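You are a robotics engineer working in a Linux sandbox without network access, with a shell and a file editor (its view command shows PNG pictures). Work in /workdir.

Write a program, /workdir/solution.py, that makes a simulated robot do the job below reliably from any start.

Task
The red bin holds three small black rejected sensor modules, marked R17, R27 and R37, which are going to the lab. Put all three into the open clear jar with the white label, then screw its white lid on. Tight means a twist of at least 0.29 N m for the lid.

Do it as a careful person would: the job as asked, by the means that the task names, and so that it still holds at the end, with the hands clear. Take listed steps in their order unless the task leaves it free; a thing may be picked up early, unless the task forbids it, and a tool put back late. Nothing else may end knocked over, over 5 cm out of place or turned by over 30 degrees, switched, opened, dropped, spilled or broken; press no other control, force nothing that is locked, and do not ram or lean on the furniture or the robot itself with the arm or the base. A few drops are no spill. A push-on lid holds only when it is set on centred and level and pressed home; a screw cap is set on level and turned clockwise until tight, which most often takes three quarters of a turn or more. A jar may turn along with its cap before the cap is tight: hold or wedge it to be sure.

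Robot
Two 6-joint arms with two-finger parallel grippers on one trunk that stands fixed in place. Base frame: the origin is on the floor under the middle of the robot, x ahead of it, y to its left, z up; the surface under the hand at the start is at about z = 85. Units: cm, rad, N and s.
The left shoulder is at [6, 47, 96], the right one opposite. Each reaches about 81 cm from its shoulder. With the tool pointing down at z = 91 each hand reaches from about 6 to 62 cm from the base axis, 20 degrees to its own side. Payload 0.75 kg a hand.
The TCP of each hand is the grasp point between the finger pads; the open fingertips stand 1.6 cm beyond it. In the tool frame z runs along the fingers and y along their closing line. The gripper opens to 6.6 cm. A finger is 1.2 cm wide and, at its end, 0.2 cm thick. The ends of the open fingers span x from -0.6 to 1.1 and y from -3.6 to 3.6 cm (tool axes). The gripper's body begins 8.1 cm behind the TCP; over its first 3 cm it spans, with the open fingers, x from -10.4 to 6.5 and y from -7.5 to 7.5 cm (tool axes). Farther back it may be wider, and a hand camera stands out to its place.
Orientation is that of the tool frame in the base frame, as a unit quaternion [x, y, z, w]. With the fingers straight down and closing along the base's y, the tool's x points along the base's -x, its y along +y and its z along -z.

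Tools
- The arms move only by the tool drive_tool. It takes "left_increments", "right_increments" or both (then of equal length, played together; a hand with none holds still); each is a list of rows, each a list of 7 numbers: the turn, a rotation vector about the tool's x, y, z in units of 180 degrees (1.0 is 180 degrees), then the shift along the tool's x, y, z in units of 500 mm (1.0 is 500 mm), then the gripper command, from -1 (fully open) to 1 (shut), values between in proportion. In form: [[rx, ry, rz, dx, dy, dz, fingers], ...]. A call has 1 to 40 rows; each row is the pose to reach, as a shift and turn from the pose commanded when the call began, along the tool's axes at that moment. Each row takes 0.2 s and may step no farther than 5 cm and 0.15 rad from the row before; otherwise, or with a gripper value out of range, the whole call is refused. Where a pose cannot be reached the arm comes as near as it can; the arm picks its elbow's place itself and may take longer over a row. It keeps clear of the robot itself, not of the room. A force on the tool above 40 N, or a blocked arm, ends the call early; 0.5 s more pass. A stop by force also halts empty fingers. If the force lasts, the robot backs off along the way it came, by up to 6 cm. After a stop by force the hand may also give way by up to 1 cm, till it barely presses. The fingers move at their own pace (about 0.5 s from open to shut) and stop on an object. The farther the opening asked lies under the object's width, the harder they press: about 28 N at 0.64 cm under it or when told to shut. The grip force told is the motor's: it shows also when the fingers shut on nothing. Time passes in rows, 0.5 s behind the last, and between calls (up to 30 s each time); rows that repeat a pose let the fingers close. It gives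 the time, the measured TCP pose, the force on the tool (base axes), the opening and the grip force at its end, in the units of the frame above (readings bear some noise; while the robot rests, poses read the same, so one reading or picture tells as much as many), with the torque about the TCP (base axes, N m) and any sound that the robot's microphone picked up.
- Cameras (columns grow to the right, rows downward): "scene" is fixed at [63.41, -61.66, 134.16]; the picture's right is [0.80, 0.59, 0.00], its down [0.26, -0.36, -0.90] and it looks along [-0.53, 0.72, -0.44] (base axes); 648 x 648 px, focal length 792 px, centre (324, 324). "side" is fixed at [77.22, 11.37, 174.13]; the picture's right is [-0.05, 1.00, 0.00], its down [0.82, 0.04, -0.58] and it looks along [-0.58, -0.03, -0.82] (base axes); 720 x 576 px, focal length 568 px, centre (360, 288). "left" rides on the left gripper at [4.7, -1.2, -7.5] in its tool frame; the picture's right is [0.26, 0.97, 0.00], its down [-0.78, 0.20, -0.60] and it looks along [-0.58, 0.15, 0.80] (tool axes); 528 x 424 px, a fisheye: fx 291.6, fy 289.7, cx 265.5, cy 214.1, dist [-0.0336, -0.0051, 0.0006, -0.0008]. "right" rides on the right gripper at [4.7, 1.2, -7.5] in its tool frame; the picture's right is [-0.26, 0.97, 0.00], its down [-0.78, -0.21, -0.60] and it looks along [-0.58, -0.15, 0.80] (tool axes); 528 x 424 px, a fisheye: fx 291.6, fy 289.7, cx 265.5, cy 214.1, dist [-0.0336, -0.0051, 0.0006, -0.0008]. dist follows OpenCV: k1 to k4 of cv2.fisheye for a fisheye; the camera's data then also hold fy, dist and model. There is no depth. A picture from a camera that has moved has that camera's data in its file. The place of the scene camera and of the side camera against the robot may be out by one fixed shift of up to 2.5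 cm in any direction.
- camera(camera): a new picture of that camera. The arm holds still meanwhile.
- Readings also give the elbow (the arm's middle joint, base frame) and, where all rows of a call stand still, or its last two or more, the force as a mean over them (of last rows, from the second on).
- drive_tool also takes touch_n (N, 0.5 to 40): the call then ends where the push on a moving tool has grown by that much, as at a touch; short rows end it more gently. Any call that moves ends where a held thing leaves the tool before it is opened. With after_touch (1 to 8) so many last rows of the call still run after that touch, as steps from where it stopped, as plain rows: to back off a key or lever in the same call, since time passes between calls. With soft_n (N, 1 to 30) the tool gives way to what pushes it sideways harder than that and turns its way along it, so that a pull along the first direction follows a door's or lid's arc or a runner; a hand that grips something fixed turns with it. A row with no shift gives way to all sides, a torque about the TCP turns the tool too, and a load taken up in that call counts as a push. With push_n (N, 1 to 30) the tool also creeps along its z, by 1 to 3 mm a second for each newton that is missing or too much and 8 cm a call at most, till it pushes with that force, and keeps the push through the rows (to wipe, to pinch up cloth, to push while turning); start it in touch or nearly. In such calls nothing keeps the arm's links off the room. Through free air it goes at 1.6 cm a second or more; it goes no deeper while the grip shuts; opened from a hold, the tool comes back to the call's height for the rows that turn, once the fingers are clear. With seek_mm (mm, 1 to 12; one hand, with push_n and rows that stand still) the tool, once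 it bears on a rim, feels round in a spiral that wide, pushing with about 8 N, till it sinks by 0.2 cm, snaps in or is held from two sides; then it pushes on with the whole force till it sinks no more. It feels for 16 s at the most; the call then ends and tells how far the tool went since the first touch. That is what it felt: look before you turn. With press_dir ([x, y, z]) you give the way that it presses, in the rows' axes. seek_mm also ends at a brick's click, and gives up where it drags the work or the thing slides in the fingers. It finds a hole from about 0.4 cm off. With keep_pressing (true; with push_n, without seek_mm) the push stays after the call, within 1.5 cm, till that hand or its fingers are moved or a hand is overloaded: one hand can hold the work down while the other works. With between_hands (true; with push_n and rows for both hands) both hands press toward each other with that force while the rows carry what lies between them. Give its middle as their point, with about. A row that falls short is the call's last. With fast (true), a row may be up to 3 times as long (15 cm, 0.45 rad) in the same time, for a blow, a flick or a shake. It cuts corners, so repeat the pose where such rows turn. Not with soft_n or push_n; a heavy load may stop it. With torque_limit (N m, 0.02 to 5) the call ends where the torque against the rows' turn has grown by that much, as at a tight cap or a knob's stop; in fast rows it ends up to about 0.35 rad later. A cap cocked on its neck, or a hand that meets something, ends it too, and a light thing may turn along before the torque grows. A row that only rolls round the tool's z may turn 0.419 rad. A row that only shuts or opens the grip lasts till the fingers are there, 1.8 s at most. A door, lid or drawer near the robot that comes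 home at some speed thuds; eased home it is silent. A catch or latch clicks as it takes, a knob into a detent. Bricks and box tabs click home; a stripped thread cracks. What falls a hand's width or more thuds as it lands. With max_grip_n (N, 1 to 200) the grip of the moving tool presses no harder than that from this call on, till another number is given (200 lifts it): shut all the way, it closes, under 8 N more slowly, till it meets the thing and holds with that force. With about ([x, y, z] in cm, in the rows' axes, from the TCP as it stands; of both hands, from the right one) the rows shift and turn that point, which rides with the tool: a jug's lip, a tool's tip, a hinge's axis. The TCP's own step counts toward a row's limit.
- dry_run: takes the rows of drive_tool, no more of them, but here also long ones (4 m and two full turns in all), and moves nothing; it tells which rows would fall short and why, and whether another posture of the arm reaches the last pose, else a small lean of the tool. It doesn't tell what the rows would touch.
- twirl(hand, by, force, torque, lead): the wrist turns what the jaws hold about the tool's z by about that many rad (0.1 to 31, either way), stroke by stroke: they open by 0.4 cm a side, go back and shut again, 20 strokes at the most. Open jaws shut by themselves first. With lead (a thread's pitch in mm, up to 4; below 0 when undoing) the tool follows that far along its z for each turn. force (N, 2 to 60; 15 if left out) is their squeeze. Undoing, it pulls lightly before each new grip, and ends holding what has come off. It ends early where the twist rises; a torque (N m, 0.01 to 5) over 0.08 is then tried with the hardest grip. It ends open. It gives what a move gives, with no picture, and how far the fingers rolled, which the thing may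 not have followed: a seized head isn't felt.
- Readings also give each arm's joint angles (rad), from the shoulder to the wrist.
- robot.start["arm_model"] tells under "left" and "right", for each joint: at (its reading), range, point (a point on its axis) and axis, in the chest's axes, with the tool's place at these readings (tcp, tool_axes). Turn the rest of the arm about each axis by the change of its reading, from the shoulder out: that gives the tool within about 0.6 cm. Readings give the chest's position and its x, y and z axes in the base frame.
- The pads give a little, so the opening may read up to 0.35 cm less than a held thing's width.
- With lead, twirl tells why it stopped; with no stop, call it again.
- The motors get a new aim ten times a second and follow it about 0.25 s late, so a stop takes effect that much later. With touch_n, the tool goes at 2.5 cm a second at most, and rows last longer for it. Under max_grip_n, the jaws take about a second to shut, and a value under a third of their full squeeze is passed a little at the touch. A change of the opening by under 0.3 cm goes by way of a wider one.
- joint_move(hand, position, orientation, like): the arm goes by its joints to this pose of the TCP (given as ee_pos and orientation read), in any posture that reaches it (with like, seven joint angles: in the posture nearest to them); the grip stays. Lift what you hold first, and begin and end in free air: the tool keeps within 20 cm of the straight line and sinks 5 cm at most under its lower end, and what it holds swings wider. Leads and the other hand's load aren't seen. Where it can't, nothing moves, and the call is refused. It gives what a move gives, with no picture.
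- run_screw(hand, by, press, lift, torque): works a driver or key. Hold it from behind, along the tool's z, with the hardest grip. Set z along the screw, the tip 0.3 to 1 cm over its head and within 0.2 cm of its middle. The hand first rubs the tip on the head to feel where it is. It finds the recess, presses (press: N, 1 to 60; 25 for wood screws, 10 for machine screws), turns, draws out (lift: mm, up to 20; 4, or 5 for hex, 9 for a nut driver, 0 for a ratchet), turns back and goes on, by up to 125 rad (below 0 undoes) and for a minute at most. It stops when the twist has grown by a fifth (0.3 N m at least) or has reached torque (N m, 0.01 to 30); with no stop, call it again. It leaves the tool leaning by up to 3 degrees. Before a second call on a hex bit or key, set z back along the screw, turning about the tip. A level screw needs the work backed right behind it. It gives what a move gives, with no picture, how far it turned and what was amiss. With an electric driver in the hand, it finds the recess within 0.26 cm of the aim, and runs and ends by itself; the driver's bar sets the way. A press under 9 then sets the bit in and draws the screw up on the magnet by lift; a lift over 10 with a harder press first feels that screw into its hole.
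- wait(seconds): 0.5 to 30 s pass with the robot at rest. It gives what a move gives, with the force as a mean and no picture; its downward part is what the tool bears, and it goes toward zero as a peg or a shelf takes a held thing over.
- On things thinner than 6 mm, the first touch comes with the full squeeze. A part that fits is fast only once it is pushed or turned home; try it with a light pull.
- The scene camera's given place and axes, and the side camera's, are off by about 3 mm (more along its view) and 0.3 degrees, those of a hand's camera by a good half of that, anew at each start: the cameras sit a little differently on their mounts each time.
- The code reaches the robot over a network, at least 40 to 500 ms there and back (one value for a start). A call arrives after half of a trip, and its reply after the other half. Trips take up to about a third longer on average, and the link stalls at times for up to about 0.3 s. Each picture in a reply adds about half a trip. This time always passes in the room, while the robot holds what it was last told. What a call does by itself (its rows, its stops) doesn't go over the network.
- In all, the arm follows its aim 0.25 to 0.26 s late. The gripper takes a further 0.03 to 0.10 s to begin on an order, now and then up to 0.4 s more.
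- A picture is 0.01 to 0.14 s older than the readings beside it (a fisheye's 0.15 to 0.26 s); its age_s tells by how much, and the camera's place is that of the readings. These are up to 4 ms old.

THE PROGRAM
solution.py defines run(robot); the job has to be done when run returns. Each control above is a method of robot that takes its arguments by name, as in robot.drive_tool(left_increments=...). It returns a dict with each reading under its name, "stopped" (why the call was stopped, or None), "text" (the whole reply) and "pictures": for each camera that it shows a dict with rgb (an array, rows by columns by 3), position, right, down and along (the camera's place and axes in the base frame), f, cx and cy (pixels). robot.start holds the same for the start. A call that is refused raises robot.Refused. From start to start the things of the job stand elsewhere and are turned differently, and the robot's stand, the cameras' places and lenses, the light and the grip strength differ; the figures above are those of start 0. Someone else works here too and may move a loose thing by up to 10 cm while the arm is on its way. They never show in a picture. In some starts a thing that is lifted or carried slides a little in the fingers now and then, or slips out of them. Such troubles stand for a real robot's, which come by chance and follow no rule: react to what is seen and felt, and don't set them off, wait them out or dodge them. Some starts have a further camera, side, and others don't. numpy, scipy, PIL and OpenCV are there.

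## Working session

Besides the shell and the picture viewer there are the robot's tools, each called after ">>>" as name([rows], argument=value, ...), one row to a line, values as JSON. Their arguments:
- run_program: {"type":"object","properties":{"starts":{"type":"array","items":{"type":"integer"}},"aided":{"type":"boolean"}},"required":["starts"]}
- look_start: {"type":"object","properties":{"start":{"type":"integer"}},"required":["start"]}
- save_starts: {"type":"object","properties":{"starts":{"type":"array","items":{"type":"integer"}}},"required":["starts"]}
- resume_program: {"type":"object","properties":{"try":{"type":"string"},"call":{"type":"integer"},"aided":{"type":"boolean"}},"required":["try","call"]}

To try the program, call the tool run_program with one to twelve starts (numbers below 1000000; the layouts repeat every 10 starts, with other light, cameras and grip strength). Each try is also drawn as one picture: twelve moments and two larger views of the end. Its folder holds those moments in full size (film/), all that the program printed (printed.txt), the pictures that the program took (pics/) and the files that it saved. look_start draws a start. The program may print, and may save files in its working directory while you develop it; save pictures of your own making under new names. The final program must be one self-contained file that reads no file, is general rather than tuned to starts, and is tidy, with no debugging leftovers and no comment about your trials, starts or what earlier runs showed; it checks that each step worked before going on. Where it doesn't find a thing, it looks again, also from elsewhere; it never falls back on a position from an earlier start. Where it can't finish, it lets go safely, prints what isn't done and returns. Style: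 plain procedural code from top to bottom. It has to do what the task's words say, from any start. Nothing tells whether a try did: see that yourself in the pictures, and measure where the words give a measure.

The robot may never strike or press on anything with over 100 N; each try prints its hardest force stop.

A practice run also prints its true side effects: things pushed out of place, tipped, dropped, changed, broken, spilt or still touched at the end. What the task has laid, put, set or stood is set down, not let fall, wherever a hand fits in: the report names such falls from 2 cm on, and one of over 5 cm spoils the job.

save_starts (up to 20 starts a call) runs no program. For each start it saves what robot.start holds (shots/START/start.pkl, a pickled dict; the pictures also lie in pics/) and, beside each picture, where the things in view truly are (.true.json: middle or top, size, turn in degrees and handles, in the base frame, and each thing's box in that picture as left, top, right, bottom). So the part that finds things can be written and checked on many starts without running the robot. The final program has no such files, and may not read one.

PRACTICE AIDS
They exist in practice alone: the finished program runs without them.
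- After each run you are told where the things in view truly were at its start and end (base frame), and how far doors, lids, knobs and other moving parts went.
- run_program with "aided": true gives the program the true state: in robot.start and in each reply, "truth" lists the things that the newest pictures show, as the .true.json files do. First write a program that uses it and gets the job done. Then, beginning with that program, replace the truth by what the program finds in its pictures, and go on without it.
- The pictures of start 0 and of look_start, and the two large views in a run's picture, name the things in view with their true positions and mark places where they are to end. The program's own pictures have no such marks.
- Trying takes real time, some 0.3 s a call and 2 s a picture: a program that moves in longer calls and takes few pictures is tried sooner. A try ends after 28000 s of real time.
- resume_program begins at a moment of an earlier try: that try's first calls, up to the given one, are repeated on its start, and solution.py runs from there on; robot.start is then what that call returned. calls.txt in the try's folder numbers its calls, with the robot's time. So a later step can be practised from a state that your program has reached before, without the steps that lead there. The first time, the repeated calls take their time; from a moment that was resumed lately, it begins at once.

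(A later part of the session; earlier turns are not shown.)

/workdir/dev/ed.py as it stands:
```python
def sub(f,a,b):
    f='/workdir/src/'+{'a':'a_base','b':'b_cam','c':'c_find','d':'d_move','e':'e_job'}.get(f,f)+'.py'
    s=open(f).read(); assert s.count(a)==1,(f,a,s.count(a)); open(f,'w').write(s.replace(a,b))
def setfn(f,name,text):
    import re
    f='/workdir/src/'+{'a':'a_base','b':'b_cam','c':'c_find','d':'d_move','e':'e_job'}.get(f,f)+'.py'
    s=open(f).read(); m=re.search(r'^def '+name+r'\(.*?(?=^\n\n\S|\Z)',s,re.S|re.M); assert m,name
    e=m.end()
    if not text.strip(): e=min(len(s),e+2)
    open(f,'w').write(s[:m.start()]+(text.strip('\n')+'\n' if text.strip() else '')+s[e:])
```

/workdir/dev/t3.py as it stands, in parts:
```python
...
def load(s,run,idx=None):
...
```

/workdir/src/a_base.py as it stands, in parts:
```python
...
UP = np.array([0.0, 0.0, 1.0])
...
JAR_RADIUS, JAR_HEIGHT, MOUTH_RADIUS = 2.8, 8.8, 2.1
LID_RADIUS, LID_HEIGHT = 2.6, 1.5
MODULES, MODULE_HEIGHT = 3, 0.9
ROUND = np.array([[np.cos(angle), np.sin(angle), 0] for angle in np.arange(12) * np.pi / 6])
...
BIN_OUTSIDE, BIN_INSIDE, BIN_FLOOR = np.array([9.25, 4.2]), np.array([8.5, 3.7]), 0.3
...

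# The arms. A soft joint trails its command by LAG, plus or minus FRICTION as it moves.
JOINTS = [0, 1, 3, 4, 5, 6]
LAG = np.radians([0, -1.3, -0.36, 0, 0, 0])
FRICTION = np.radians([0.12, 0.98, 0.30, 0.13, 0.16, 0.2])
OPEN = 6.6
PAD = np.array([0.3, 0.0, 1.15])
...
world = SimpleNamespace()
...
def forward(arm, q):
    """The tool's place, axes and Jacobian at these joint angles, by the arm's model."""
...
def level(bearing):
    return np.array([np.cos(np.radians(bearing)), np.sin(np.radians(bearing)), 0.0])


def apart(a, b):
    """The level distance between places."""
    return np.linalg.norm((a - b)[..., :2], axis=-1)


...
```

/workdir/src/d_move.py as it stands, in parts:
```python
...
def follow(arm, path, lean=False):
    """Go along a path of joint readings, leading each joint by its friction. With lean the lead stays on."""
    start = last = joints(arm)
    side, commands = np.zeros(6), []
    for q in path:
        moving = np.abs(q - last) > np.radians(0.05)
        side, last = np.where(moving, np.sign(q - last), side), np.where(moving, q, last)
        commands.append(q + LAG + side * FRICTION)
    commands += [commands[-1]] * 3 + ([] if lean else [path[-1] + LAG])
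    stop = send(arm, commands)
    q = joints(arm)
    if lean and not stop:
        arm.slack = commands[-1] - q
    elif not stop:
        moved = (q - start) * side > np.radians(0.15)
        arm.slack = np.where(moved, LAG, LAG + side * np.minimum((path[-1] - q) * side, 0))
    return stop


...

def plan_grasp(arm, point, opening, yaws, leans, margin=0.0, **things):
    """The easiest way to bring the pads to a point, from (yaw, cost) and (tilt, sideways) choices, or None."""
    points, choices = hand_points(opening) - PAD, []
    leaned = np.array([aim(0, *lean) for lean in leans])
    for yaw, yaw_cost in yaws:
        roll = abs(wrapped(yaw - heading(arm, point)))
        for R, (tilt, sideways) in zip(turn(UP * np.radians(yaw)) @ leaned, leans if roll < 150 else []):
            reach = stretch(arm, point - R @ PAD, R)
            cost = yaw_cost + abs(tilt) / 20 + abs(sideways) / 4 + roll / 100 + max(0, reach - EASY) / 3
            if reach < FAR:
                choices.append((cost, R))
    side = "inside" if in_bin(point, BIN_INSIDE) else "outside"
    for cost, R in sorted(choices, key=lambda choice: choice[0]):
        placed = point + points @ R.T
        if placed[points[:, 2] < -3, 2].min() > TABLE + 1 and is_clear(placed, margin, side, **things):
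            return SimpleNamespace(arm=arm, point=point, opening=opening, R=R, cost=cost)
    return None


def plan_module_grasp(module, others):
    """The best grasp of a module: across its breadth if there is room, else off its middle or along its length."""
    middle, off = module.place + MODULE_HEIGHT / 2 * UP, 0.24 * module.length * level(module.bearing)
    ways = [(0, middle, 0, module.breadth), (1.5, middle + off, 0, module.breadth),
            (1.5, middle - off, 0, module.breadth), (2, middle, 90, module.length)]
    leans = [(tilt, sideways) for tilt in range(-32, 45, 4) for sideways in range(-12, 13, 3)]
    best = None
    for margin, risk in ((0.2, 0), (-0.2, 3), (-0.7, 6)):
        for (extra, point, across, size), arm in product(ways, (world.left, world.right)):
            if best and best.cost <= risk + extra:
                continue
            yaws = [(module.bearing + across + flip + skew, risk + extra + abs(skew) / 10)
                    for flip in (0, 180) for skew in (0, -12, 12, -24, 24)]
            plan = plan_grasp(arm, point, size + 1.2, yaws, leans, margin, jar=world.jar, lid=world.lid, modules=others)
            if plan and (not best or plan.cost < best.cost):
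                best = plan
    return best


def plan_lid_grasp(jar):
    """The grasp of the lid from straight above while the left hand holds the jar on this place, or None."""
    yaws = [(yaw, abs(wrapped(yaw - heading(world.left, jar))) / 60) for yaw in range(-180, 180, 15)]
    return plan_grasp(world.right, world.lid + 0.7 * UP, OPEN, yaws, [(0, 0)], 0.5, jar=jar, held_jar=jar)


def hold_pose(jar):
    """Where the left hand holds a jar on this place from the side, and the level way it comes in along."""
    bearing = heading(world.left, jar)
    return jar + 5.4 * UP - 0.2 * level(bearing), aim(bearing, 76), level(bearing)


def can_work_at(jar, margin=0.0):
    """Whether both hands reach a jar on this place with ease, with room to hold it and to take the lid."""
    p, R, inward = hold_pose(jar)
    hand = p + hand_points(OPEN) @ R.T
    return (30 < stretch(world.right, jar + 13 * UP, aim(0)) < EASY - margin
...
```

```bash
cd /workdir && SKIP="zzz" dev/tr 022_start20 | awk '$1+0>255 && $1+0<480' | cut -c1-170
```

```text
 260.6 travel left [ 32.24 -15.34 95.3 ] R(-67,45,0) = None -> [ 0.08 -0.07 2.27]
 261.8 TRUTH mod [32.3, -16.0, 96.3] -157.0 41
 261.8 view 17 left
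 261.8 fit_circle [ 32.48 -15.9 92.25] <7.25> 1.30 = [[ 32.62 -16.07 92.31] 0.61] 
 261.8 refind_circle <> <7.25> [ 32.48 -15.9] = [ 32.64 -16.09] 
 264.5 move left [ 32.37 -15.46 97.13] R(-67,50,0) = 0.12 -> [-0.01 -0.11 0.03]
 265.8 TRUTH mod [32.4, -16.2, 96.0] -157.0 46
 265.8 view 18 left
 265.8 fit_circle [ 32.64 -16.09 92.25] <7.25> 1.30 = [[ 32.68 -16.2 92.18] 0.58] 
 265.8 refind_circle <> <7.25> [ 32.64 -16.09] = [ 32.63 -16.1] 
 268.8 move left [ 32.36 -15.47 95.33] R(-67,50,0) = 1.01 -> [-0.09 -0.09 1. ]
 269.9 ** ['heard: thud']
 269.9 fingers left 2.11 = 2.13 
 273.8 move left [ 32.37 -15.46 98.83] R(-67,50,0) = 1.02 -> [ 0.14 0.14 -1. ]
 273.8 put_in_jar = True
 273.8 fell_in left
 275.1 fingers left 6.60 = 6.61 
 276.4 TRUTH mod [32.5, -15.8, 85.8] 126.0 180
 276.4 view 19 left
 276.4 find_modules <> [ 32.63 -16.1] 9 = [] 
 276.4 fit_circle [ 32.63 -16.1 92.25] <7.25> 1.30 = [[ 32.72 -16.26 92.27] 0.60] 
 276.4 refind_circle <> <7.25> [ 32.63 -16.1] = [ 32.71 -16.25] 
 276.4 fell_in = True
 276.4 bring_jar_near
 276.4 plan_grasp right [ 35.25 -28.82 85.7 ] 6.60 0.50 = <> 
 276.4 plan_grasp right [ 35.25 -28.82 85.7 ] 6.60 0.50 = <> 
 276.4 plan_grasp right [ 35.25 -28.82 85.7 ] 6.60 0.50 = <> 
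 276.4 plan_grasp right [ 35.25 -28.82 85.7 ] 6.60 0.50 = <> 
 276.4 modules_in_bin
 276.4 look_down left [41.55 2.95] 360.00 24
 278.2 fingers left 6.60 = 6.61 
 285.8 travel left [ 41.56 5.2 101.45] R(-0,10,-8) = None -> [-0.14 0.01 0.4 ]
 287.0 view 20 left
 287.0 look_down = <>
 287.0 find_modules <> [41.55 2.95] 12 = [<[41.41 -0.22 85.3 ] 0.00> <[41.3 7.81 85.3 ] 0.00>] 
 287.0 modules_in_bin = [<[41.41 -0.22 85.3 ] 0.00> <[41.3 7.81 85.3 ] 0.00>]
 287.0 plan_grasp left [41.41 -0.22 85.75] 2.70 0.20 = <> 
 287.0 plan_grasp right [41.41 -0.22 85.75] 2.70 0.20 = <> 
 287.0 plan_grasp left [42.03 -0.22 85.75] 2.70 0.20 = <> 
 287.0 plan_grasp right [42.03 -0.22 85.75] 2.70 0.20 = <> 
 287.0 plan_grasp left [40.79 -0.22 85.75] 2.70 0.20 = <> 
 287.0 plan_grasp right [40.79 -0.22 85.75] 2.70 0.20 = <> 
 287.0 plan_grasp left [41.3 7.81 85.75] 2.63 0.20 = <> 
 287.0 plan_grasp right [41.3 7.81 85.75] 2.63 0.20 = None 
 287.0 pick_module <[41.3 7.81 85.3 ] 0.00> <>
 289.3 fingers left 4.23 = 4.20 
 292.6 travel left [41.6 7.23 96.88] R(-0,3,3) = None -> [ 0.15 -0.01 1.58]
 293.9 view 21 left
 293.9 find_modules <> [41.3 7.81 85.3 ] 6 = [<[41.3 7.81 85.3 ] 0.00>] 
 302.6 move left [41.6 7.52 91.39] R(-0,3,3) = 0.38 -> [ 0.07 -0.15 0.34]
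 303.8 TRUTH mod [42.1, 10.5, 85.7] -92.0 0
 303.8 view 22 left
 303.8 find_modules <> [41.3 7.81 85.3 ] 6 = [] 
 303.8 pick_module = False
 303.8 bring_jar_near
 303.8 plan_grasp right [ 35.25 -28.82 85.7 ] 6.60 0.50 = <> 
 303.8 plan_grasp right [ 35.25 -28.82 85.7 ] 6.60 0.50 = <> 
 303.8 plan_grasp right [ 35.25 -28.82 85.7 ] 6.60 0.50 = <> 
 303.8 plan_grasp right [ 35.25 -28.82 85.7 ] 6.60 0.50 = <> 
 303.8 modules_in_bin
 303.8 look_down left [41.55 2.95] 360.00 24
 305.6 fingers left 6.60 = 6.61 
 307.8 move left [41.71 7.4 98.25] R(-0,3,2) = 0.22 -> [-0.11 0.12 -0.14]
 310.9 travel left [ 41.56 5.2 101.45] R(-0,10,-8) = None -> [ 0.11 -0.07 -0.71]
 312.2 view 23 left
 312.2 look_down = <>
 312.2 find_modules <> [41.55 2.95] 12 = [<[41.45 -0.26 85.3 ] 0.00> <[42.26 10.71 85.3 ] 176.19>] 
 312.2 modules_in_bin = [<[41.45 -0.26 85.3 ] 0.00> <[42.26 10.71 85.3 ] 176.19>]
 312.2 plan_grasp left [41.45 -0.26 85.75] 2.63 0.20 = <> 
 312.2 plan_grasp right [41.45 -0.26 85.75] 2.63 0.20 = <> 
 312.2 plan_grasp left [42.05 -0.26 85.75] 2.63 0.20 = <> 
 312.2 plan_grasp right [42.05 -0.26 85.75] 2.63 0.20 = <> 
 312.2 plan_grasp left [40.85 -0.26 85.75] 2.63 0.20 = <> 
 312.2 plan_grasp right [40.85 -0.26 85.75] 2.63 0.20 = <> 
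 312.2 plan_grasp left [42.26 10.71 85.75] 2.58 0.20 = None 
 312.2 plan_grasp right [42.26 10.71 85.75] 2.58 0.20 = None 
 312.2 plan_grasp left [41.66 10.75 85.75] 2.58 0.20 = None 
 312.2 plan_grasp right [41.66 10.75 85.75] 2.58 0.20 = None 
 312.2 plan_grasp left [42.86 10.67 85.75] 2.58 0.20 = None 
 312.2 plan_grasp right [42.86 10.67 85.75] 2.58 0.20 = None 
 312.2 plan_grasp left [42.26 10.71 85.75] 3.69 0.20 = None 
 312.2 plan_grasp right [42.26 10.71 85.75] 3.69 0.20 = None 
 312.2 plan_grasp left [42.26 10.71 85.75] 2.58 -0.20 = None 
 312.2 plan_grasp right [42.26 10.71 85.75] 2.58 -0.20 = None 
 312.2 plan_grasp left [41.66 10.75 85.75] 2.58 -0.20 = None 
 312.2 plan_grasp right [41.66 10.75 85.75] 2.58 -0.20 = None 
 312.2 plan_grasp left [42.86 10.67 85.75] 2.58 -0.20 = None 
 312.2 plan_grasp right [42.86 10.67 85.75] 2.58 -0.20 = None 
 312.2 plan_grasp left [42.26 10.71 85.75] 3.69 -0.20 = None 
 312.2 plan_grasp right [42.26 10.71 85.75] 3.69 -0.20 = None 
 312.2 plan_grasp left [42.26 10.71 85.75] 2.58 -0.70 = None 
 312.2 plan_grasp right [42.26 10.71 85.75] 2.58 -0.70 = None 
 312.2 plan_grasp left [41.66 10.75 85.75] 2.58 -0.70 = None 
 312.2 plan_grasp right [41.66 10.75 85.75] 2.58 -0.70 = None 
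 312.2 plan_grasp left [42.86 10.67 85.75] 2.58 -0.70 = None 
 312.2 plan_grasp right [42.86 10.67 85.75] 2.58 -0.70 = None 
 312.2 plan_grasp left [42.26 10.71 85.75] 3.69 -0.70 = <> 
 312.2 plan_grasp right [42.26 10.71 85.75] 3.69 -0.70 = <> 
 312.2 pick_module <[41.45 -0.26 85.3 ] 0.00> <>
 331.8 travel left [ 21. 35. 108.] R(-35,0,0) = None -> [-0.17 0.07 0.36]
 332.9 fingers right 4.23 = 4.21 
 349.9 travel right [39.42 -0.26 96.72] R(-0,12,0) = None -> [0.04 0.06 1.5 ]
 351.1 view 24 right
 351.1 find_modules <> [41.45 -0.26 85.3 ] 6 = [<[41.48 -0.12 85.3 ] 0.00>] 
 354.5 move right [40.6 -0.12 91.34] R(-0,12,0) = 0.03 -> [ 0.02 -0.01 0.02]
 355.8 view 25 right
 355.8 find_modules <> [41.48 -0.12 85.3 ] 6 = [<[41.55 -0.19 85.3 ] 0.00>] 
 357.6 fingers right 2.63 = 2.60 
 359.8 move right [41.32 -0.19 88.4 ] R(-0,12,0) = 0.06 -> [-0. -0.01 0.06]
 362.4 move right [41.61 -0.19 86.48] R(-0,12,0) = 0.57 -> [-0.06 -0.06 0.56]
 362.4 touch_down right [41.61 -0.19 87.03] R(-0,12,0) = 87.04 -> [-0.06 -0.06 0.01]
 364.1 move right [41.61 -0.19 87.14] R(-0,12,0) = 0.17 -> [-0.15 -0.05 -0.06]
 365.6 fingers right 0 14 = 1.42 
 368.6 move right [40.36 -0.19 93.4 ] R(-0,12,0) = 0.69 -> [ 0.04 -0.11 -0.68]
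 368.6 pick_module = True
 368.6 put_in_jar right
 370.8 move right [39.95 -0.91 98.26] R(-0,12,-0) = 0.10 -> [ 0.05 -0.01 0.08]
 382.9 travel right [ 32.82 -15.87 94.65] R(49,0,0) = None -> [0.03 0.04 3.84]
 384.1 TRUTH mod [32.4, -16.2, 97.2] -41.0 11
 384.1 view 26 right
 384.1 fit_circle [ 32.63 -16.1 92.25] <7.25> 1.30 = [[ 32.61 -16.03 91.96] 0.46] 
 384.1 refind_circle <> <7.25> [ 32.63 -16.1] = [ 32.54 -16.08] 
 386.6 move right [ 32.73 -15.86 96.45] R(49,0,0) = 0.15 -> [ 0.02 -0.03 0.15]
 387.8 TRUTH mod [32.2, -16.2, 95.3] -41.0 12
 387.8 view 27 right
 387.8 fit_circle [ 32.54 -16.08 92.25] <7.25> 1.30 = [[ 32.61 -16.02 91.9 ] 0.46] 
 387.8 refind_circle <> <7.25> [ 32.54 -16.08] = [ 32.49 -16.1] 
 390.8 move right [ 32.69 -15.87 94.65] R(49,0,0) = 0.09 -> [0.02 0.07 0.05]
 392.1 fingers right 2.12 = 2.12 
 396.2 move right [ 32.73 -15.86 98.15] R(49,0,0) = 0.12 -> [-0.02 -0.01 -0.12]
 396.2 put_in_jar = True
 396.2 fell_in right
 398.4 fingers right 6.60 = 6.53 
 399.6 TRUTH jar [32.4, -16.3, 89.4] -2.0 0
 399.6 TRUTH mod [31.9, -16.9, 86.7] -38.0 0
 399.6 view 28 right
 399.6 find_modules <> [ 32.49 -16.1] 9 = [] 
 399.6 fit_circle [ 32.49 -16.1 92.25] <7.25> 1.30 = [[ 32.64 -16.09 91.96] 0.53] 
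 399.6 refind_circle <> <7.25> [ 32.49 -16.1] = [ 32.56 -16.14] 
 399.6 fell_in = True
 399.6 bring_jar_near
 399.6 plan_grasp right [ 35.25 -28.82 85.7 ] 6.60 0.50 = <> 
 399.6 plan_grasp right [ 35.25 -28.82 85.7 ] 6.60 0.50 = <> 
 399.6 plan_grasp right [ 35.25 -28.82 85.7 ] 6.60 0.50 = <> 
 399.6 plan_grasp right [ 35.25 -28.82 85.7 ] 6.60 0.50 = <> 
 399.6 modules_in_bin
 399.6 look_down left [41.55 2.95] 360.00 24
 408.0 travel right [ 21. -35. 108.] R(35,0,0) = None -> [-0.04 -0.13 0.48]
 409.0 fingers left 6.60 = 6.61 
 423.1 travel left [ 41.56 5.2 101.45] R(-0,10,-8) = None -> [ 0.01 0.02 -0.14]
 424.4 view 29 left
 424.4 look_down = <>
 424.4 find_modules <> [41.55 2.95] 12 = [<[42.31 10.68 85.3 ] 176.05>] 
 424.4 modules_in_bin = [<[42.31 10.68 85.3 ] 176.05>]
 424.4 plan_grasp left [42.31 10.68 85.75] 2.61 0.20 = None 
 424.4 plan_grasp right [42.31 10.68 85.75] 2.61 0.20 = None 
 424.4 plan_grasp left [41.71 10.72 85.75] 2.61 0.20 = None 
 424.4 plan_grasp right [41.71 10.72 85.75] 2.61 0.20 = None 
 424.4 plan_grasp left [42.92 10.64 85.75] 2.61 0.20 = None 
 424.4 plan_grasp right [42.92 10.64 85.75] 2.61 0.20 = None 
 424.4 plan_grasp left [42.31 10.68 85.75] 3.72 0.20 = None 
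 424.4 plan_grasp right [42.31 10.68 85.75] 3.72 0.20 = None 
 424.4 plan_grasp left [42.31 10.68 85.75] 2.61 -0.20 = None 
 424.4 plan_grasp right [42.31 10.68 85.75] 2.61 -0.20 = None 
 424.4 plan_grasp left [41.71 10.72 85.75] 2.61 -0.20 = None 
 424.4 plan_grasp right [41.71 10.72 85.75] 2.61 -0.20 = None 
 424.4 plan_grasp left [42.92 10.64 85.75] 2.61 -0.20 = None 
 424.4 plan_grasp right [42.92 10.64 85.75] 2.61 -0.20 = None 
 424.4 plan_grasp left [42.31 10.68 85.75] 3.72 -0.20 = None 
 424.4 plan_grasp right [42.31 10.68 85.75] 3.72 -0.20 = None 
 424.4 plan_grasp left [42.31 10.68 85.75] 2.61 -0.70 = None 
 424.4 plan_grasp right [42.31 10.68 85.75] 2.61 -0.70 = None 
 424.4 plan_grasp left [41.71 10.72 85.75] 2.61 -0.70 = None 
 424.4 plan_grasp right [41.71 10.72 85.75] 2.61 -0.70 = None 
 424.4 plan_grasp left [42.92 10.64 85.75] 2.61 -0.70 = None 
 424.4 plan_grasp right [42.92 10.64 85.75] 2.61 -0.70 = None 
 424.4 plan_grasp left [42.31 10.68 85.75] 3.72 -0.70 = <> 
 424.4 plan_grasp right [42.31 10.68 85.75] 3.72 -0.70 = <> 
 424.4 pick_module <[42.31 10.68 85.3 ] 176.05> <>
 429.6 fingers left 5.32 = 5.31 
 437.2 travel left [41.56 8.12 96.58] R(-94,12,3) = None -> [ 0.11 -0.1 1.32]
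 438.4 view 30 left
 438.4 find_modules <> [42.31 10.68 85.3 ] 6 = [<[42.24 10.68 85.3 ] 0.00>] 
 443.4 move left [41.85 9.24 91.21] R(-94,12,3) = 0.15 -> [ 0.08 -0.04 0.13]
 444.6 view 31 left
 444.6 find_modules <> [42.24 10.68 85.3 ] 6 = [<[42.24 10.57 85.3 ] 0.00>] 
 446.5 fingers left 3.72 = 3.67 
 453.9 move left [42.06 9.76 88.38] R(-94,12,3) = 0.13 -> [-0.05 0.12 0. ]
 456.2 move left [42.15 10.05 86.46] R(-94,12,3) = 1.46 -> [ 0.18 -0.5 1.36]
 456.2 touch_down left [42.15 10.05 87.01] R(-94,12,3) = 87.82 -> [ 0.18 -0.5 0.81]
 459.0 move left [41.75 8.82 93.37] R(-94,12,3) = 0.31 -> [ 0.11 0.03 -0.29]
 459.0 pick_module = False
 459.0 bring_jar_near
 459.0 plan_grasp right [ 35.25 -28.82 85.7 ] 6.60 0.50 = <> 
 459.0 plan_grasp right [ 35.25 -28.82 85.7 ] 6.60 0.50 = <> 
 459.0 plan_grasp right [ 35.25 -28.82 85.7 ] 6.60 0.50 = <> 
 459.0 plan_grasp right [ 35.25 -28.82 85.7 ] 6.60 0.50 = <> 
 459.0 modules_in_bin
 459.0 look_down left [41.55 2.95] 360.00 24
 464.8 fingers left 6.60 = 3.49 
 466.9 move left [41.9 8.8 98.28] R(-94,12,3) = 0.11 -> [0.11 0. 0. ]
 474.1 travel left [ 41.56 5.2 101.45] R(-0,10,-8) = None -> [ 0.08 0.03 -0.53]
 475.3 TRUTH mod [40.3, 4.9, 98.6] 6.0 23
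 475.3 TRUTH bin [47.6, 5.0, 102.8] 6.0 23
 475.3 view 32 left
 475.3 look_down = <>
 475.3 photograph right 4
```

```bash
cd /workdir && cat dev/v2.py dev/lg.py && python dev/v2.py 022_start20:29 022_start20:30 022_start20:31 022_start20:32
```

```text
from lg import *
ims=[]
for a in sys.argv[1:]:
    run,i=a.split(':'); d=loadrun(run); v=V(d,int(i)); im=draw(v,[],1,True); cv2.putText(im,a,(5,20),0,.6,(255,255,0),2); ims.append(im)
save('m1.png',grid(ims,min(3,len(ims))))
import pickle,sys,time,json,glob
exec(''.join(open(f).read() for f in sorted(glob.glob('/workdir/src/[a-z]_*.py'))))
from cam import grid,save
np.set_printoptions(suppress=True,linewidth=200,precision=2)
def loadrun(run,final=True):
    d=pickle.load(open(glob.glob(f'/workdir/runs/{run}*/log.pkl')[0],'rb')); st=d['start']
    world.left,world.right=make_arm(st,'left'),make_arm(st,'right'); world.left.error,world.right.error=d['err']
    return d
def V(d,i):
    l=d['log'][i]; world.reading=l['reading']; pic=dict(l['pic']); pic['rgb']=cv2.imdecode(pic['rgb'],1) if pic['rgb'].ndim<3 else pic['rgb']; vars(world).update(l.get('w',{})); world.dark=d.get('dark'); v=make_view(pic,getattr(world,l['arm']) if l['arm'] else None); v.tag=l['tag']; return v
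def ring(c,r,n=40,axes=np.eye(3)):
    a=np.linspace(0,2*np.pi,n,endpoint=False); return c+r*(np.cos(a)[:,None]*axes[:,0]+np.sin(a)[:,None]*axes[:,1])
def draw(v,curves,k=1,mask=False):
    im=v.rgb.copy()
    if mask: im[v.clear==0,2]=np.minimum(im[v.clear==0,2].astype(int)+60,255)
    im=cv2.resize(im,None,fx=k,fy=k,interpolation=cv2.INTER_CUBIC)
    for C,col in zip(curves,[(0,255,0),(255,0,0),(0,100,255),(255,0,255)]*9):
        for p in (project(v,C)+.5)*k-.5: cv2.circle(im,(int(round(p[0])),int(round(p[1]))),1,col,-1)
    return im
```

View /workdir/dev/m1.png

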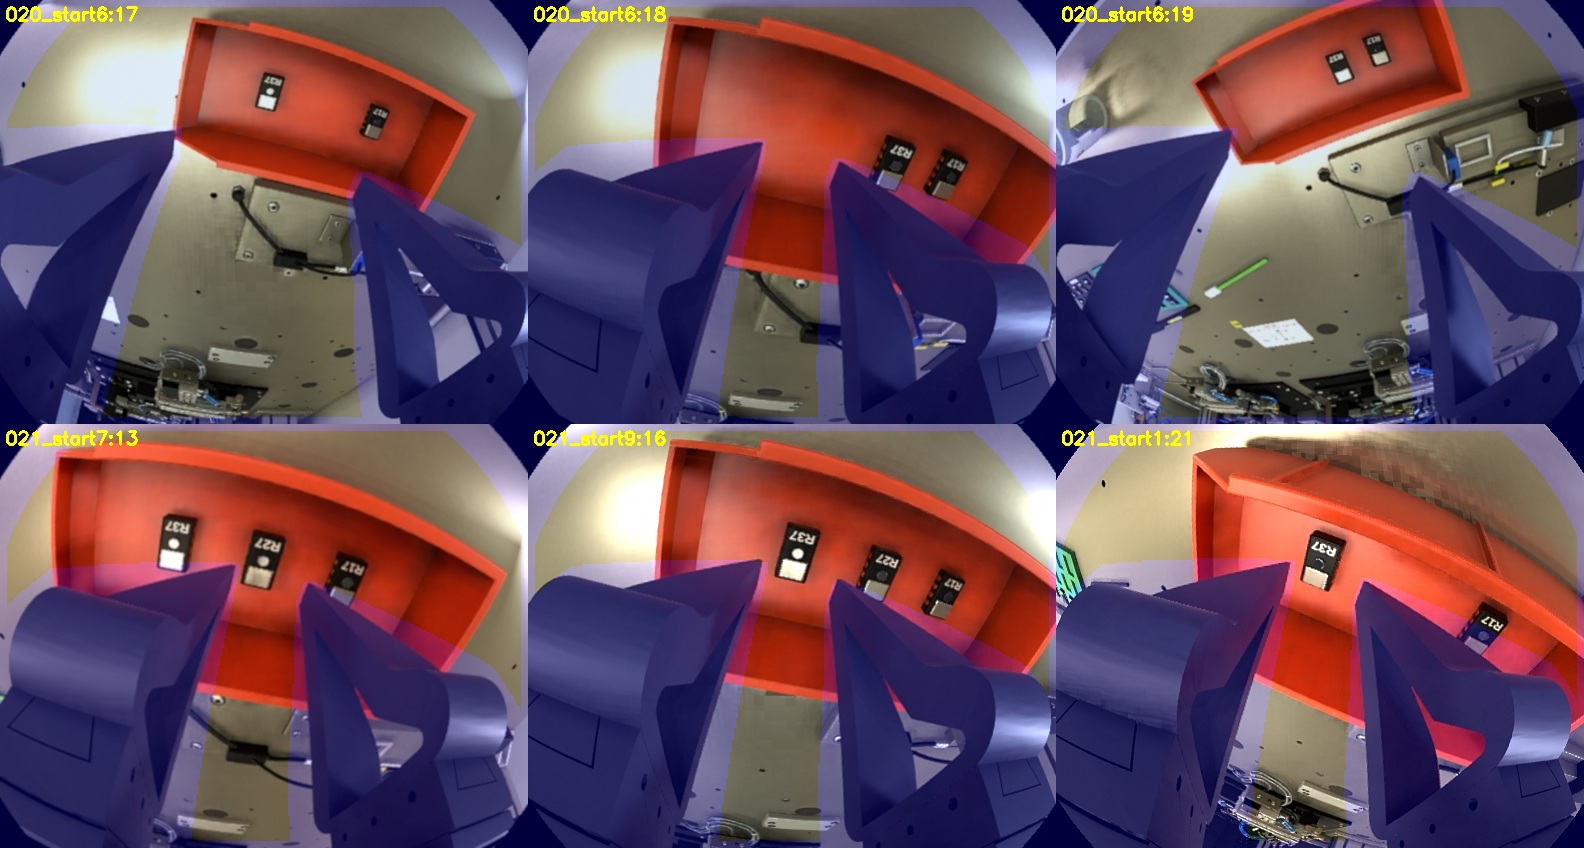

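```bash
cd /workdir && grep -n "def save" -A3 dev/cam.py; ls -la m1.png dev/m1.png
```

```text
34:def save(f,rgb): cv2.imwrite(f,np.ascontiguousarray(rgb[...,::-1]))
35-def grid(ims,cols):
36-    h=max(i.shape[0] for i in ims);w=max(i.shape[1] for i in ims)
37-    M=np.zeros((((len(ims)+cols-1)//cols)*h,cols*w,3),np.uint8)
-rw-r--r-- 1 agent agent 1732391 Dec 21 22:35 dev/m1.png
-rw-r--r-- 1 agent agent 1187371 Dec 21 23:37 m1.png
```

View /workdir/m1.png

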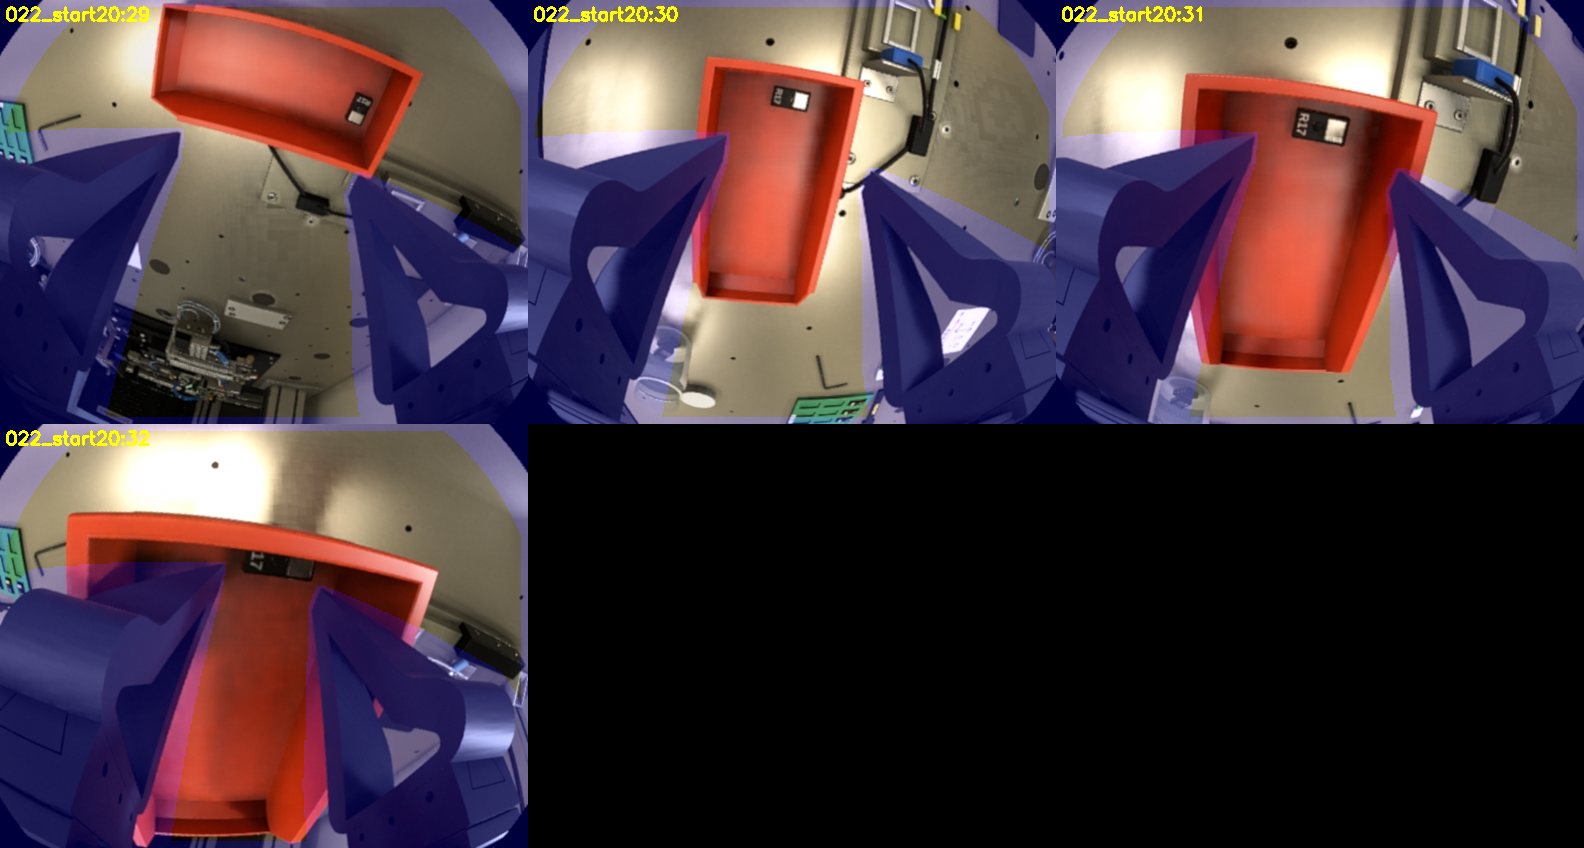

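```bash
cd /workdir && tail -n 30 dev/c2.py dev/c3.py; awk '$0 ~ /42[0-9]\./' runs/022_start20/calls.txt | head; head -3 runs/022_start20/calls.txt; python -c "
import json,glob
for f in glob.glob('shots/9/pics/*side*.true.json')+glob.glob('shots/9/*.true.json'):
    print(f); print([ (t['name'],t.get('size')) for t in (lambda d: d if isinstance(d,list) else d['things'])(json.load(open(f)))]); break
import pickle
d=pickle.load(open('runs/022_start20/log.pkl','rb')); print([(c[0],c[1]) for c in d['ck']])
"
```

```text
==> dev/c2.py <==
from lg import *
d=loadrun('012'); J=np.array([32.6,-9.38,92.3]); ims=[]
for i in range(14,18):
    v=V(d,i); ims.append(draw(v,[ring(J,2.5)],1)); print(i,v.arm.name,pose(v.arm)[0],world.reading['clock'])
fs=sorted(glob.glob('/workdir/runs/013*/pics/*side.png'))
for f in fs[:2]:
    c=json.load(open(f[:-3]+'json')); im=cv2.imread(f)[...,::-1]
    R=np.stack([c['right'],c['down'],c['along']],1); Y=(np.array([32,-9,96.])-c['position'])@R; u,v=(Y[:2]/Y[2]*c['f']+[c['cx'],c['cy']]).astype(int)
    ims.append(cv2.resize(cv2.copyMakeBorder(im,200,200,200,200,0)[v+115:v+285,u+95:u+305],None,fx=2.5,fy=2.5,interpolation=cv2.INTER_CUBIC))
save('m1.png',grid(ims,3))

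==> dev/c3.py <==
from lg import *
d=loadrun('012'); VV=[V(d,i) for i in range(11)]
g=plane_grid((14,-45),(72,40),85,8)
A=np.array([sample(v.rgb,project(v,g)) for v in VV[1:]],float); M=np.array([sample(v.clear,project(v,g),cv2.INTER_NEAREST)*(sharpness(v,g)>2.5) for v in VV[1:]])
A[M==0]=np.nan
import warnings; warnings.simplefilter('ignore')
mos=np.nan_to_num(np.nanmedian(A,0)).astype(np.uint8)
ims=[mos]
g=plane_grid((34,2),(52,30),85.75,24)
ims+= [sample(VV[i].rgb,project(VV[i],g)) for i in (6,7,8)]
save('m1.png',grid(ims,2))
149 423.1 s drive_tool
150 424.4 s wait
151 424.6 s camera
152 429.6 s drive_tool
1 7.4 s drive_tool
2 14.6 s drive_tool
3 15.5 s drive_tool
shots/9/pics/000_side.true.json
[('rejected sensor module', [1.5, 2.6, 0.9]), ('nozzle tip jar', [5.6, 5.6, 8.8]), ('rejected sensor module', [1.5, 2.6, 0.9]), ('rejected sensor module', [1.5, 2.6, 0.9]), ('lid', [5.2, 5.2, 1.5]), ('red reject bin', [18.5, 8.4, 5.0]), ('hex key', [9.5, 3.6, 0.4])]
[(0.0, 'survey'), (0.0, 'photograph'), (59.1, 'photograph'), (115.4, 'search_circle'), (115.4, 'search_circle'), (115.4, 'fill_jar'), (115.4, 'bring_jar_near'), (196.0, 'modules_in_bin'), (220.3, 'pick_module'), (250.2, 'put_in_jar'), (273.8, 'fell_in'), (276.4, 'bring_jar_near'), (276.4, 'modules_in_bin'), (287.0, 'pick_module'), (303.8, 'bring_jar_near'), (303.8, 'modules_in_bin'), (312.2, 'pick_module'), (368.6, 'put_in_jar'), (396.2, 'fell_in'), (399.6, 'bring_jar_near'), (399.6, 'modules_in_bin'), (424.4, 'pick_module'), (459.0, 'bring_jar_near'), (459.0, 'modules_in_bin'), (758.0, 'let_go')]
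```

```bash
cd /workdir && tail -n 25 dev/a7.py dev/a6.py
```

```text
==> dev/a7.py <==
        for (z,x0,x1,y0,y1),(Z,X0,X1,Y0,Y1) in zip(prof,prof[1:]):
            for a,b in (((x0,y0),(X0,Y0)),((x1,y0),(X1,Y0)),((x0,y1),(X0,Y1)),((x1,y1),(X1,Y1))):
                P.append(np.linspace([a[0],sg*(w/2+a[1]),z],[b[0],sg*(w/2+b[1]),Z],14))
    return np.vstack(P)
ims=[]
def over(p,r,h):
    c=Cam(p); R=Rot.from_quat(r[h+'_orientation']).as_matrix(); X=finger(r[h+'_gripper_width'])@R.T+r[h+'_ee_pos']
    im=cv2.resize(np.clip(255*(c.rgb/255.)**.6,0,255).astype(np.uint8),None,fx=1.7,fy=1.7)
    for u in (c.proj(X)+.5)*1.7: cv2.circle(im,(int(u[0]),int(u[1])),1,(0,255,0),-1)
    return im
rr=[l for l in L if l['cam']=='right']
ims=[over(rr[0]['reply']['pictures']['right'],rr[0]['last'],'right'),over(rr[-1]['reply']['pictures']['right'],rr[-1]['last'],'right')]
import a6
L2=pickle.load(open('../runs/002_start0/loc.pkl','rb')); L1=[l for l in pickle.load(open('../runs/002_start0/log.pkl','rb')) if l['cam']=='scene']
c0,T=a6.fixcam(0,'scene')
row=[]
for k in (0,2,1):
    l=L2[k+1]; c0.rgb=np.clip(255*(L1[k]['reply']['pictures']['scene']['rgb']/255.)**.7,0,255).astype(np.uint8)
    r=l['last']; R=Rot.from_rotvec(np.radians(l['dw'])).as_matrix()@Rot.from_quat(r['right_orientation']).as_matrix(); p=r['right_ee_pos']+l['dp']+[.2,0,.3]
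    def box(x0,x1,y0,y1,z0,z1):
        C=[np.linspace([x0,y,z],[x1,y,z],6) for y in(y0,y1) for z in(z0,z1)]+[np.linspace([x,y0,z],[x,y1,z],10) for x in(x0,x1) for z in(z0,z1)]
        return np.vstack(C)
    X=np.vstack([finger(6.6),box(-2.3,2.3,-7.5,7.5,-10.5,-8.1),box(3.8,6.5,.3,2.3,-9.5,-7),box(-11,-6,-2.1,2.1,-13.5,-9.5)])@R.T+p
    row.append(a6.zoom(c0,p+[0,0,7],[X],150,598))
save('m1.png',grid([np.hstack(ims),np.hstack(row)],1))

==> dev/a6.py <==
            uv=k.proj(P); e=np.r_[uv.min(0),uv.max(0)]-(np.array(b)-.5)
            out+=list(e[[b[0]>0,b[1]>0,b[2]<W,b[3]<H]])
        return np.r_[out,x[:3]/.005,x[3:]/2]
    x=least_squares(res,np.zeros(6),loss='soft_l1').x
    return c.moved(x[:3],x[3:]),T
def zoom(c,P,curves,half,Z):
    u,v=np.round(c.proj(P)).astype(int); im=cv2.copyMakeBorder(c.rgb,200,200,200,200,0)[v+200-half:v+200+half,u+200-half:u+200+half]
    im=cv2.resize(im,(Z,Z),interpolation=cv2.INTER_CUBIC); k=Z/2/half
    for C in curves:
        for p in (c.proj(C)-[u-half,v-half]+.5)*k-.5: cv2.circle(im,(int(p[0]),int(p[1])),1,(0,255,0),-1)
    return im
if __name__=='__main__':
  ims=[]
  for s,cn in ((6,'scene'),(5,'scene'),(7,'side')):
    c,T=fixcam(s,cn); J=[t for t in T if 'jar' in t['name']][0]['centre']
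    ims.append(zoom(c,J,[circ(J,2.35,93.8,40),circ(J,2.4,92.3,40),circ(J,2.8,91,40),circ(J,2.8,85.6,40)],75,600))
  def seg(a,b): return np.linspace(a,b,12)
  for s,cn in ((2,'scene'),(9,'side'),(8,'side')):
    c,T=fixcam(s,cn); B=np.array([t for t in T if 'bin' in t['name']][0]['centre'])*[1,1,0]+[0,0,85]
    cv=[]
    for sg in(-1,1):
        cv+=[seg([sg*4.2,9.25,5],[sg*4.2,-5,5]),seg([sg*3.9,-5,5],[sg*3.9,-9.25,2.5]),seg([sg*3.7,9.05,.3],[sg*3.7,-8,.3])]
    cv+=[seg([-4.2,9.25,5],[4.2,9.25,5]),seg([-3.9,-9.25,2.5],[3.9,-9.25,2.5])]
    ims.append(zoom(c,B+[0,0,2],[x+B for x in cv],110,600))
  save('m1.png',grid(ims,3))
```

```bash
cd /workdir && cp -r src src_022 && cat > /tmp/e.py <<'EOF'
import sys; sys.path.insert(0,'/workdir/dev')
from ed import *
sub('a','''# The arms. A soft joint trails its command by LAG, plus or minus FRICTION as it moves.
JOINTS = [0, 1, 3, 4, 5, 6]
LAG = np.radians([0, -1.3, -0.36, 0, 0, 0])
FRICTION = np.radians([0.12, 0.98, 0.30, 0.13, 0.16, 0.2])
''','''# The arms. A soft joint trails its command by LAG, plus or minus a friction that grows with the reach.
JOINTS = [0, 1, 3, 4, 5, 6]
LAG = np.radians([0, -1.3, -0.36, 0, 0, 0])
FRICTION, FRICTION_PER_CM = np.radians([[0.13, 0.49, 0.37, 0.13, 0.18, 0.2], [0, 0.011, 0, 0, 0, 0]])
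''')
sub('d','''    side, commands = np.zeros(6), []
    for q in path:
''','''    side, commands = np.zeros(6), []
    friction = FRICTION + FRICTION_PER_CM * apart(forward(arm, path[-1])[0], arm.points[1])
    for q in path:
''')
sub('d','commands.append(q + LAG + side * FRICTION)','commands.append(q + LAG + side * friction)')
sub('d','''cost=cost)
    return None
''','''cost=cost, slide=None)
    return None
''')
setfn('d','plan_module_grasp','''
def plan_module_grasp(module, others):
    """The best grasp of a module: across its breadth if there is room, else off its middle or along its length."""
    middle, off = module.place + MODULE_HEIGHT / 2 * UP, 0.24 * module.length * level(module.bearing)
    ways = [(0, middle, 0, module.breadth), (1.5, middle + off, 0, module.breadth),
            (1.5, middle - off, 0, module.breadth), (2, middle, 90, module.length)]
    leans = [(tilt, sideways) for tilt in range(-32, 45, 4) for sideways in range(-12, 13, 3)]
    best = None
    for margin, risk in ((0.2, 0), (-0.2, 3)):
        for (extra, point, across, size), arm in product(ways, (world.left, world.right)):
            if best and best.cost <= risk + extra:
                continue
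            yaws = [(module.bearing + across + flip + skew, risk + extra + abs(skew) / 10)
                    for flip in (0, 180) for skew in (0, -12, 12, -24, 24)]
            plan = plan_grasp(arm, point, size + 1.2, yaws, leans, margin, modules=others)
            if plan and (not best or plan.cost < best.cost):
                best = plan
    return best


def plan_module_slide(module, others):
    """How to press a hemmed-in module with the fingertips and slide it to where there is more room, or None."""
    paths = module.place + np.linspace(0, 3.5, 8)[:, None] * ROUND[:, None]
    wall = (np.abs((paths - world.bin.place) @ world.bin.axes[:, :2]) - BIN_OUTSIDE).max(-1)
    things = [(world.jar, JAR_RADIUS), (world.lid, LID_RADIUS)] + [(each.place, 0.5) for each in others]
    room = np.min([np.abs(wall)] + [apart(paths, place) - radius for place, radius in things], 0)
    yaws = [(yaw, 7) for yaw in range(-180, 180, 15)]
    leans = [(tilt, sideways) for tilt in range(-32, 45, 4) for sideways in (0, -8, 8, -16, 16)]
    plans = [plan_grasp(arm, module.place + 1.5 * MODULE_HEIGHT * UP, 0.5, yaws, leans, 0.2, modules=others)
             for arm in (world.left, world.right)]
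    best = min(filter(None, plans), key=lambda plan: plan.cost, default=None)
    if best:
        best.slide = paths[room.mean(1).argmax(), -1] - module.place
    return best
''')
sub('d','''def plan_grasp(arm, point, opening, yaws, leans, margin=0.0, **things):''','''def plan_grasp(arm, point, opening, yaws, leans, margin=0.0, **things):''')
EOF
python /tmp/e.py; sed -i 's/plan = plan_grasp(arm, point, size + 1.2, yaws, leans, margin, modules=others)/plan = plan_grasp(arm, point, size + 1.2, yaws, leans, margin, **things)/; s/0.5, yaws, leans, 0.2, modules=others)/0.5, yaws, leans, 0.2, **things)/' src/d_move.py; grep -n "things" src/d_move.py
```

```text
158:    """Whether the points keep this far from the bin ("inside" or "outside" it) and from the things at these places."""
178:def plan_grasp(arm, point, opening, yaws, leans, margin=0.0, **things):
192:        if placed[points[:, 2] < -3, 2].min() > TABLE + 1 and is_clear(placed, margin, side, **things):
210:            plan = plan_grasp(arm, point, size + 1.2, yaws, leans, margin, **things)
220:    things = [(world.jar, JAR_RADIUS), (world.lid, LID_RADIUS)] + [(each.place, 0.5) for each in others]
221:    room = np.min([np.abs(wall)] + [apart(paths, place) - radius for place, radius in things], 0)
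224:    plans = [plan_grasp(arm, module.place + 1.5 * MODULE_HEIGHT * UP, 0.5, yaws, leans, 0.2, **things)
```

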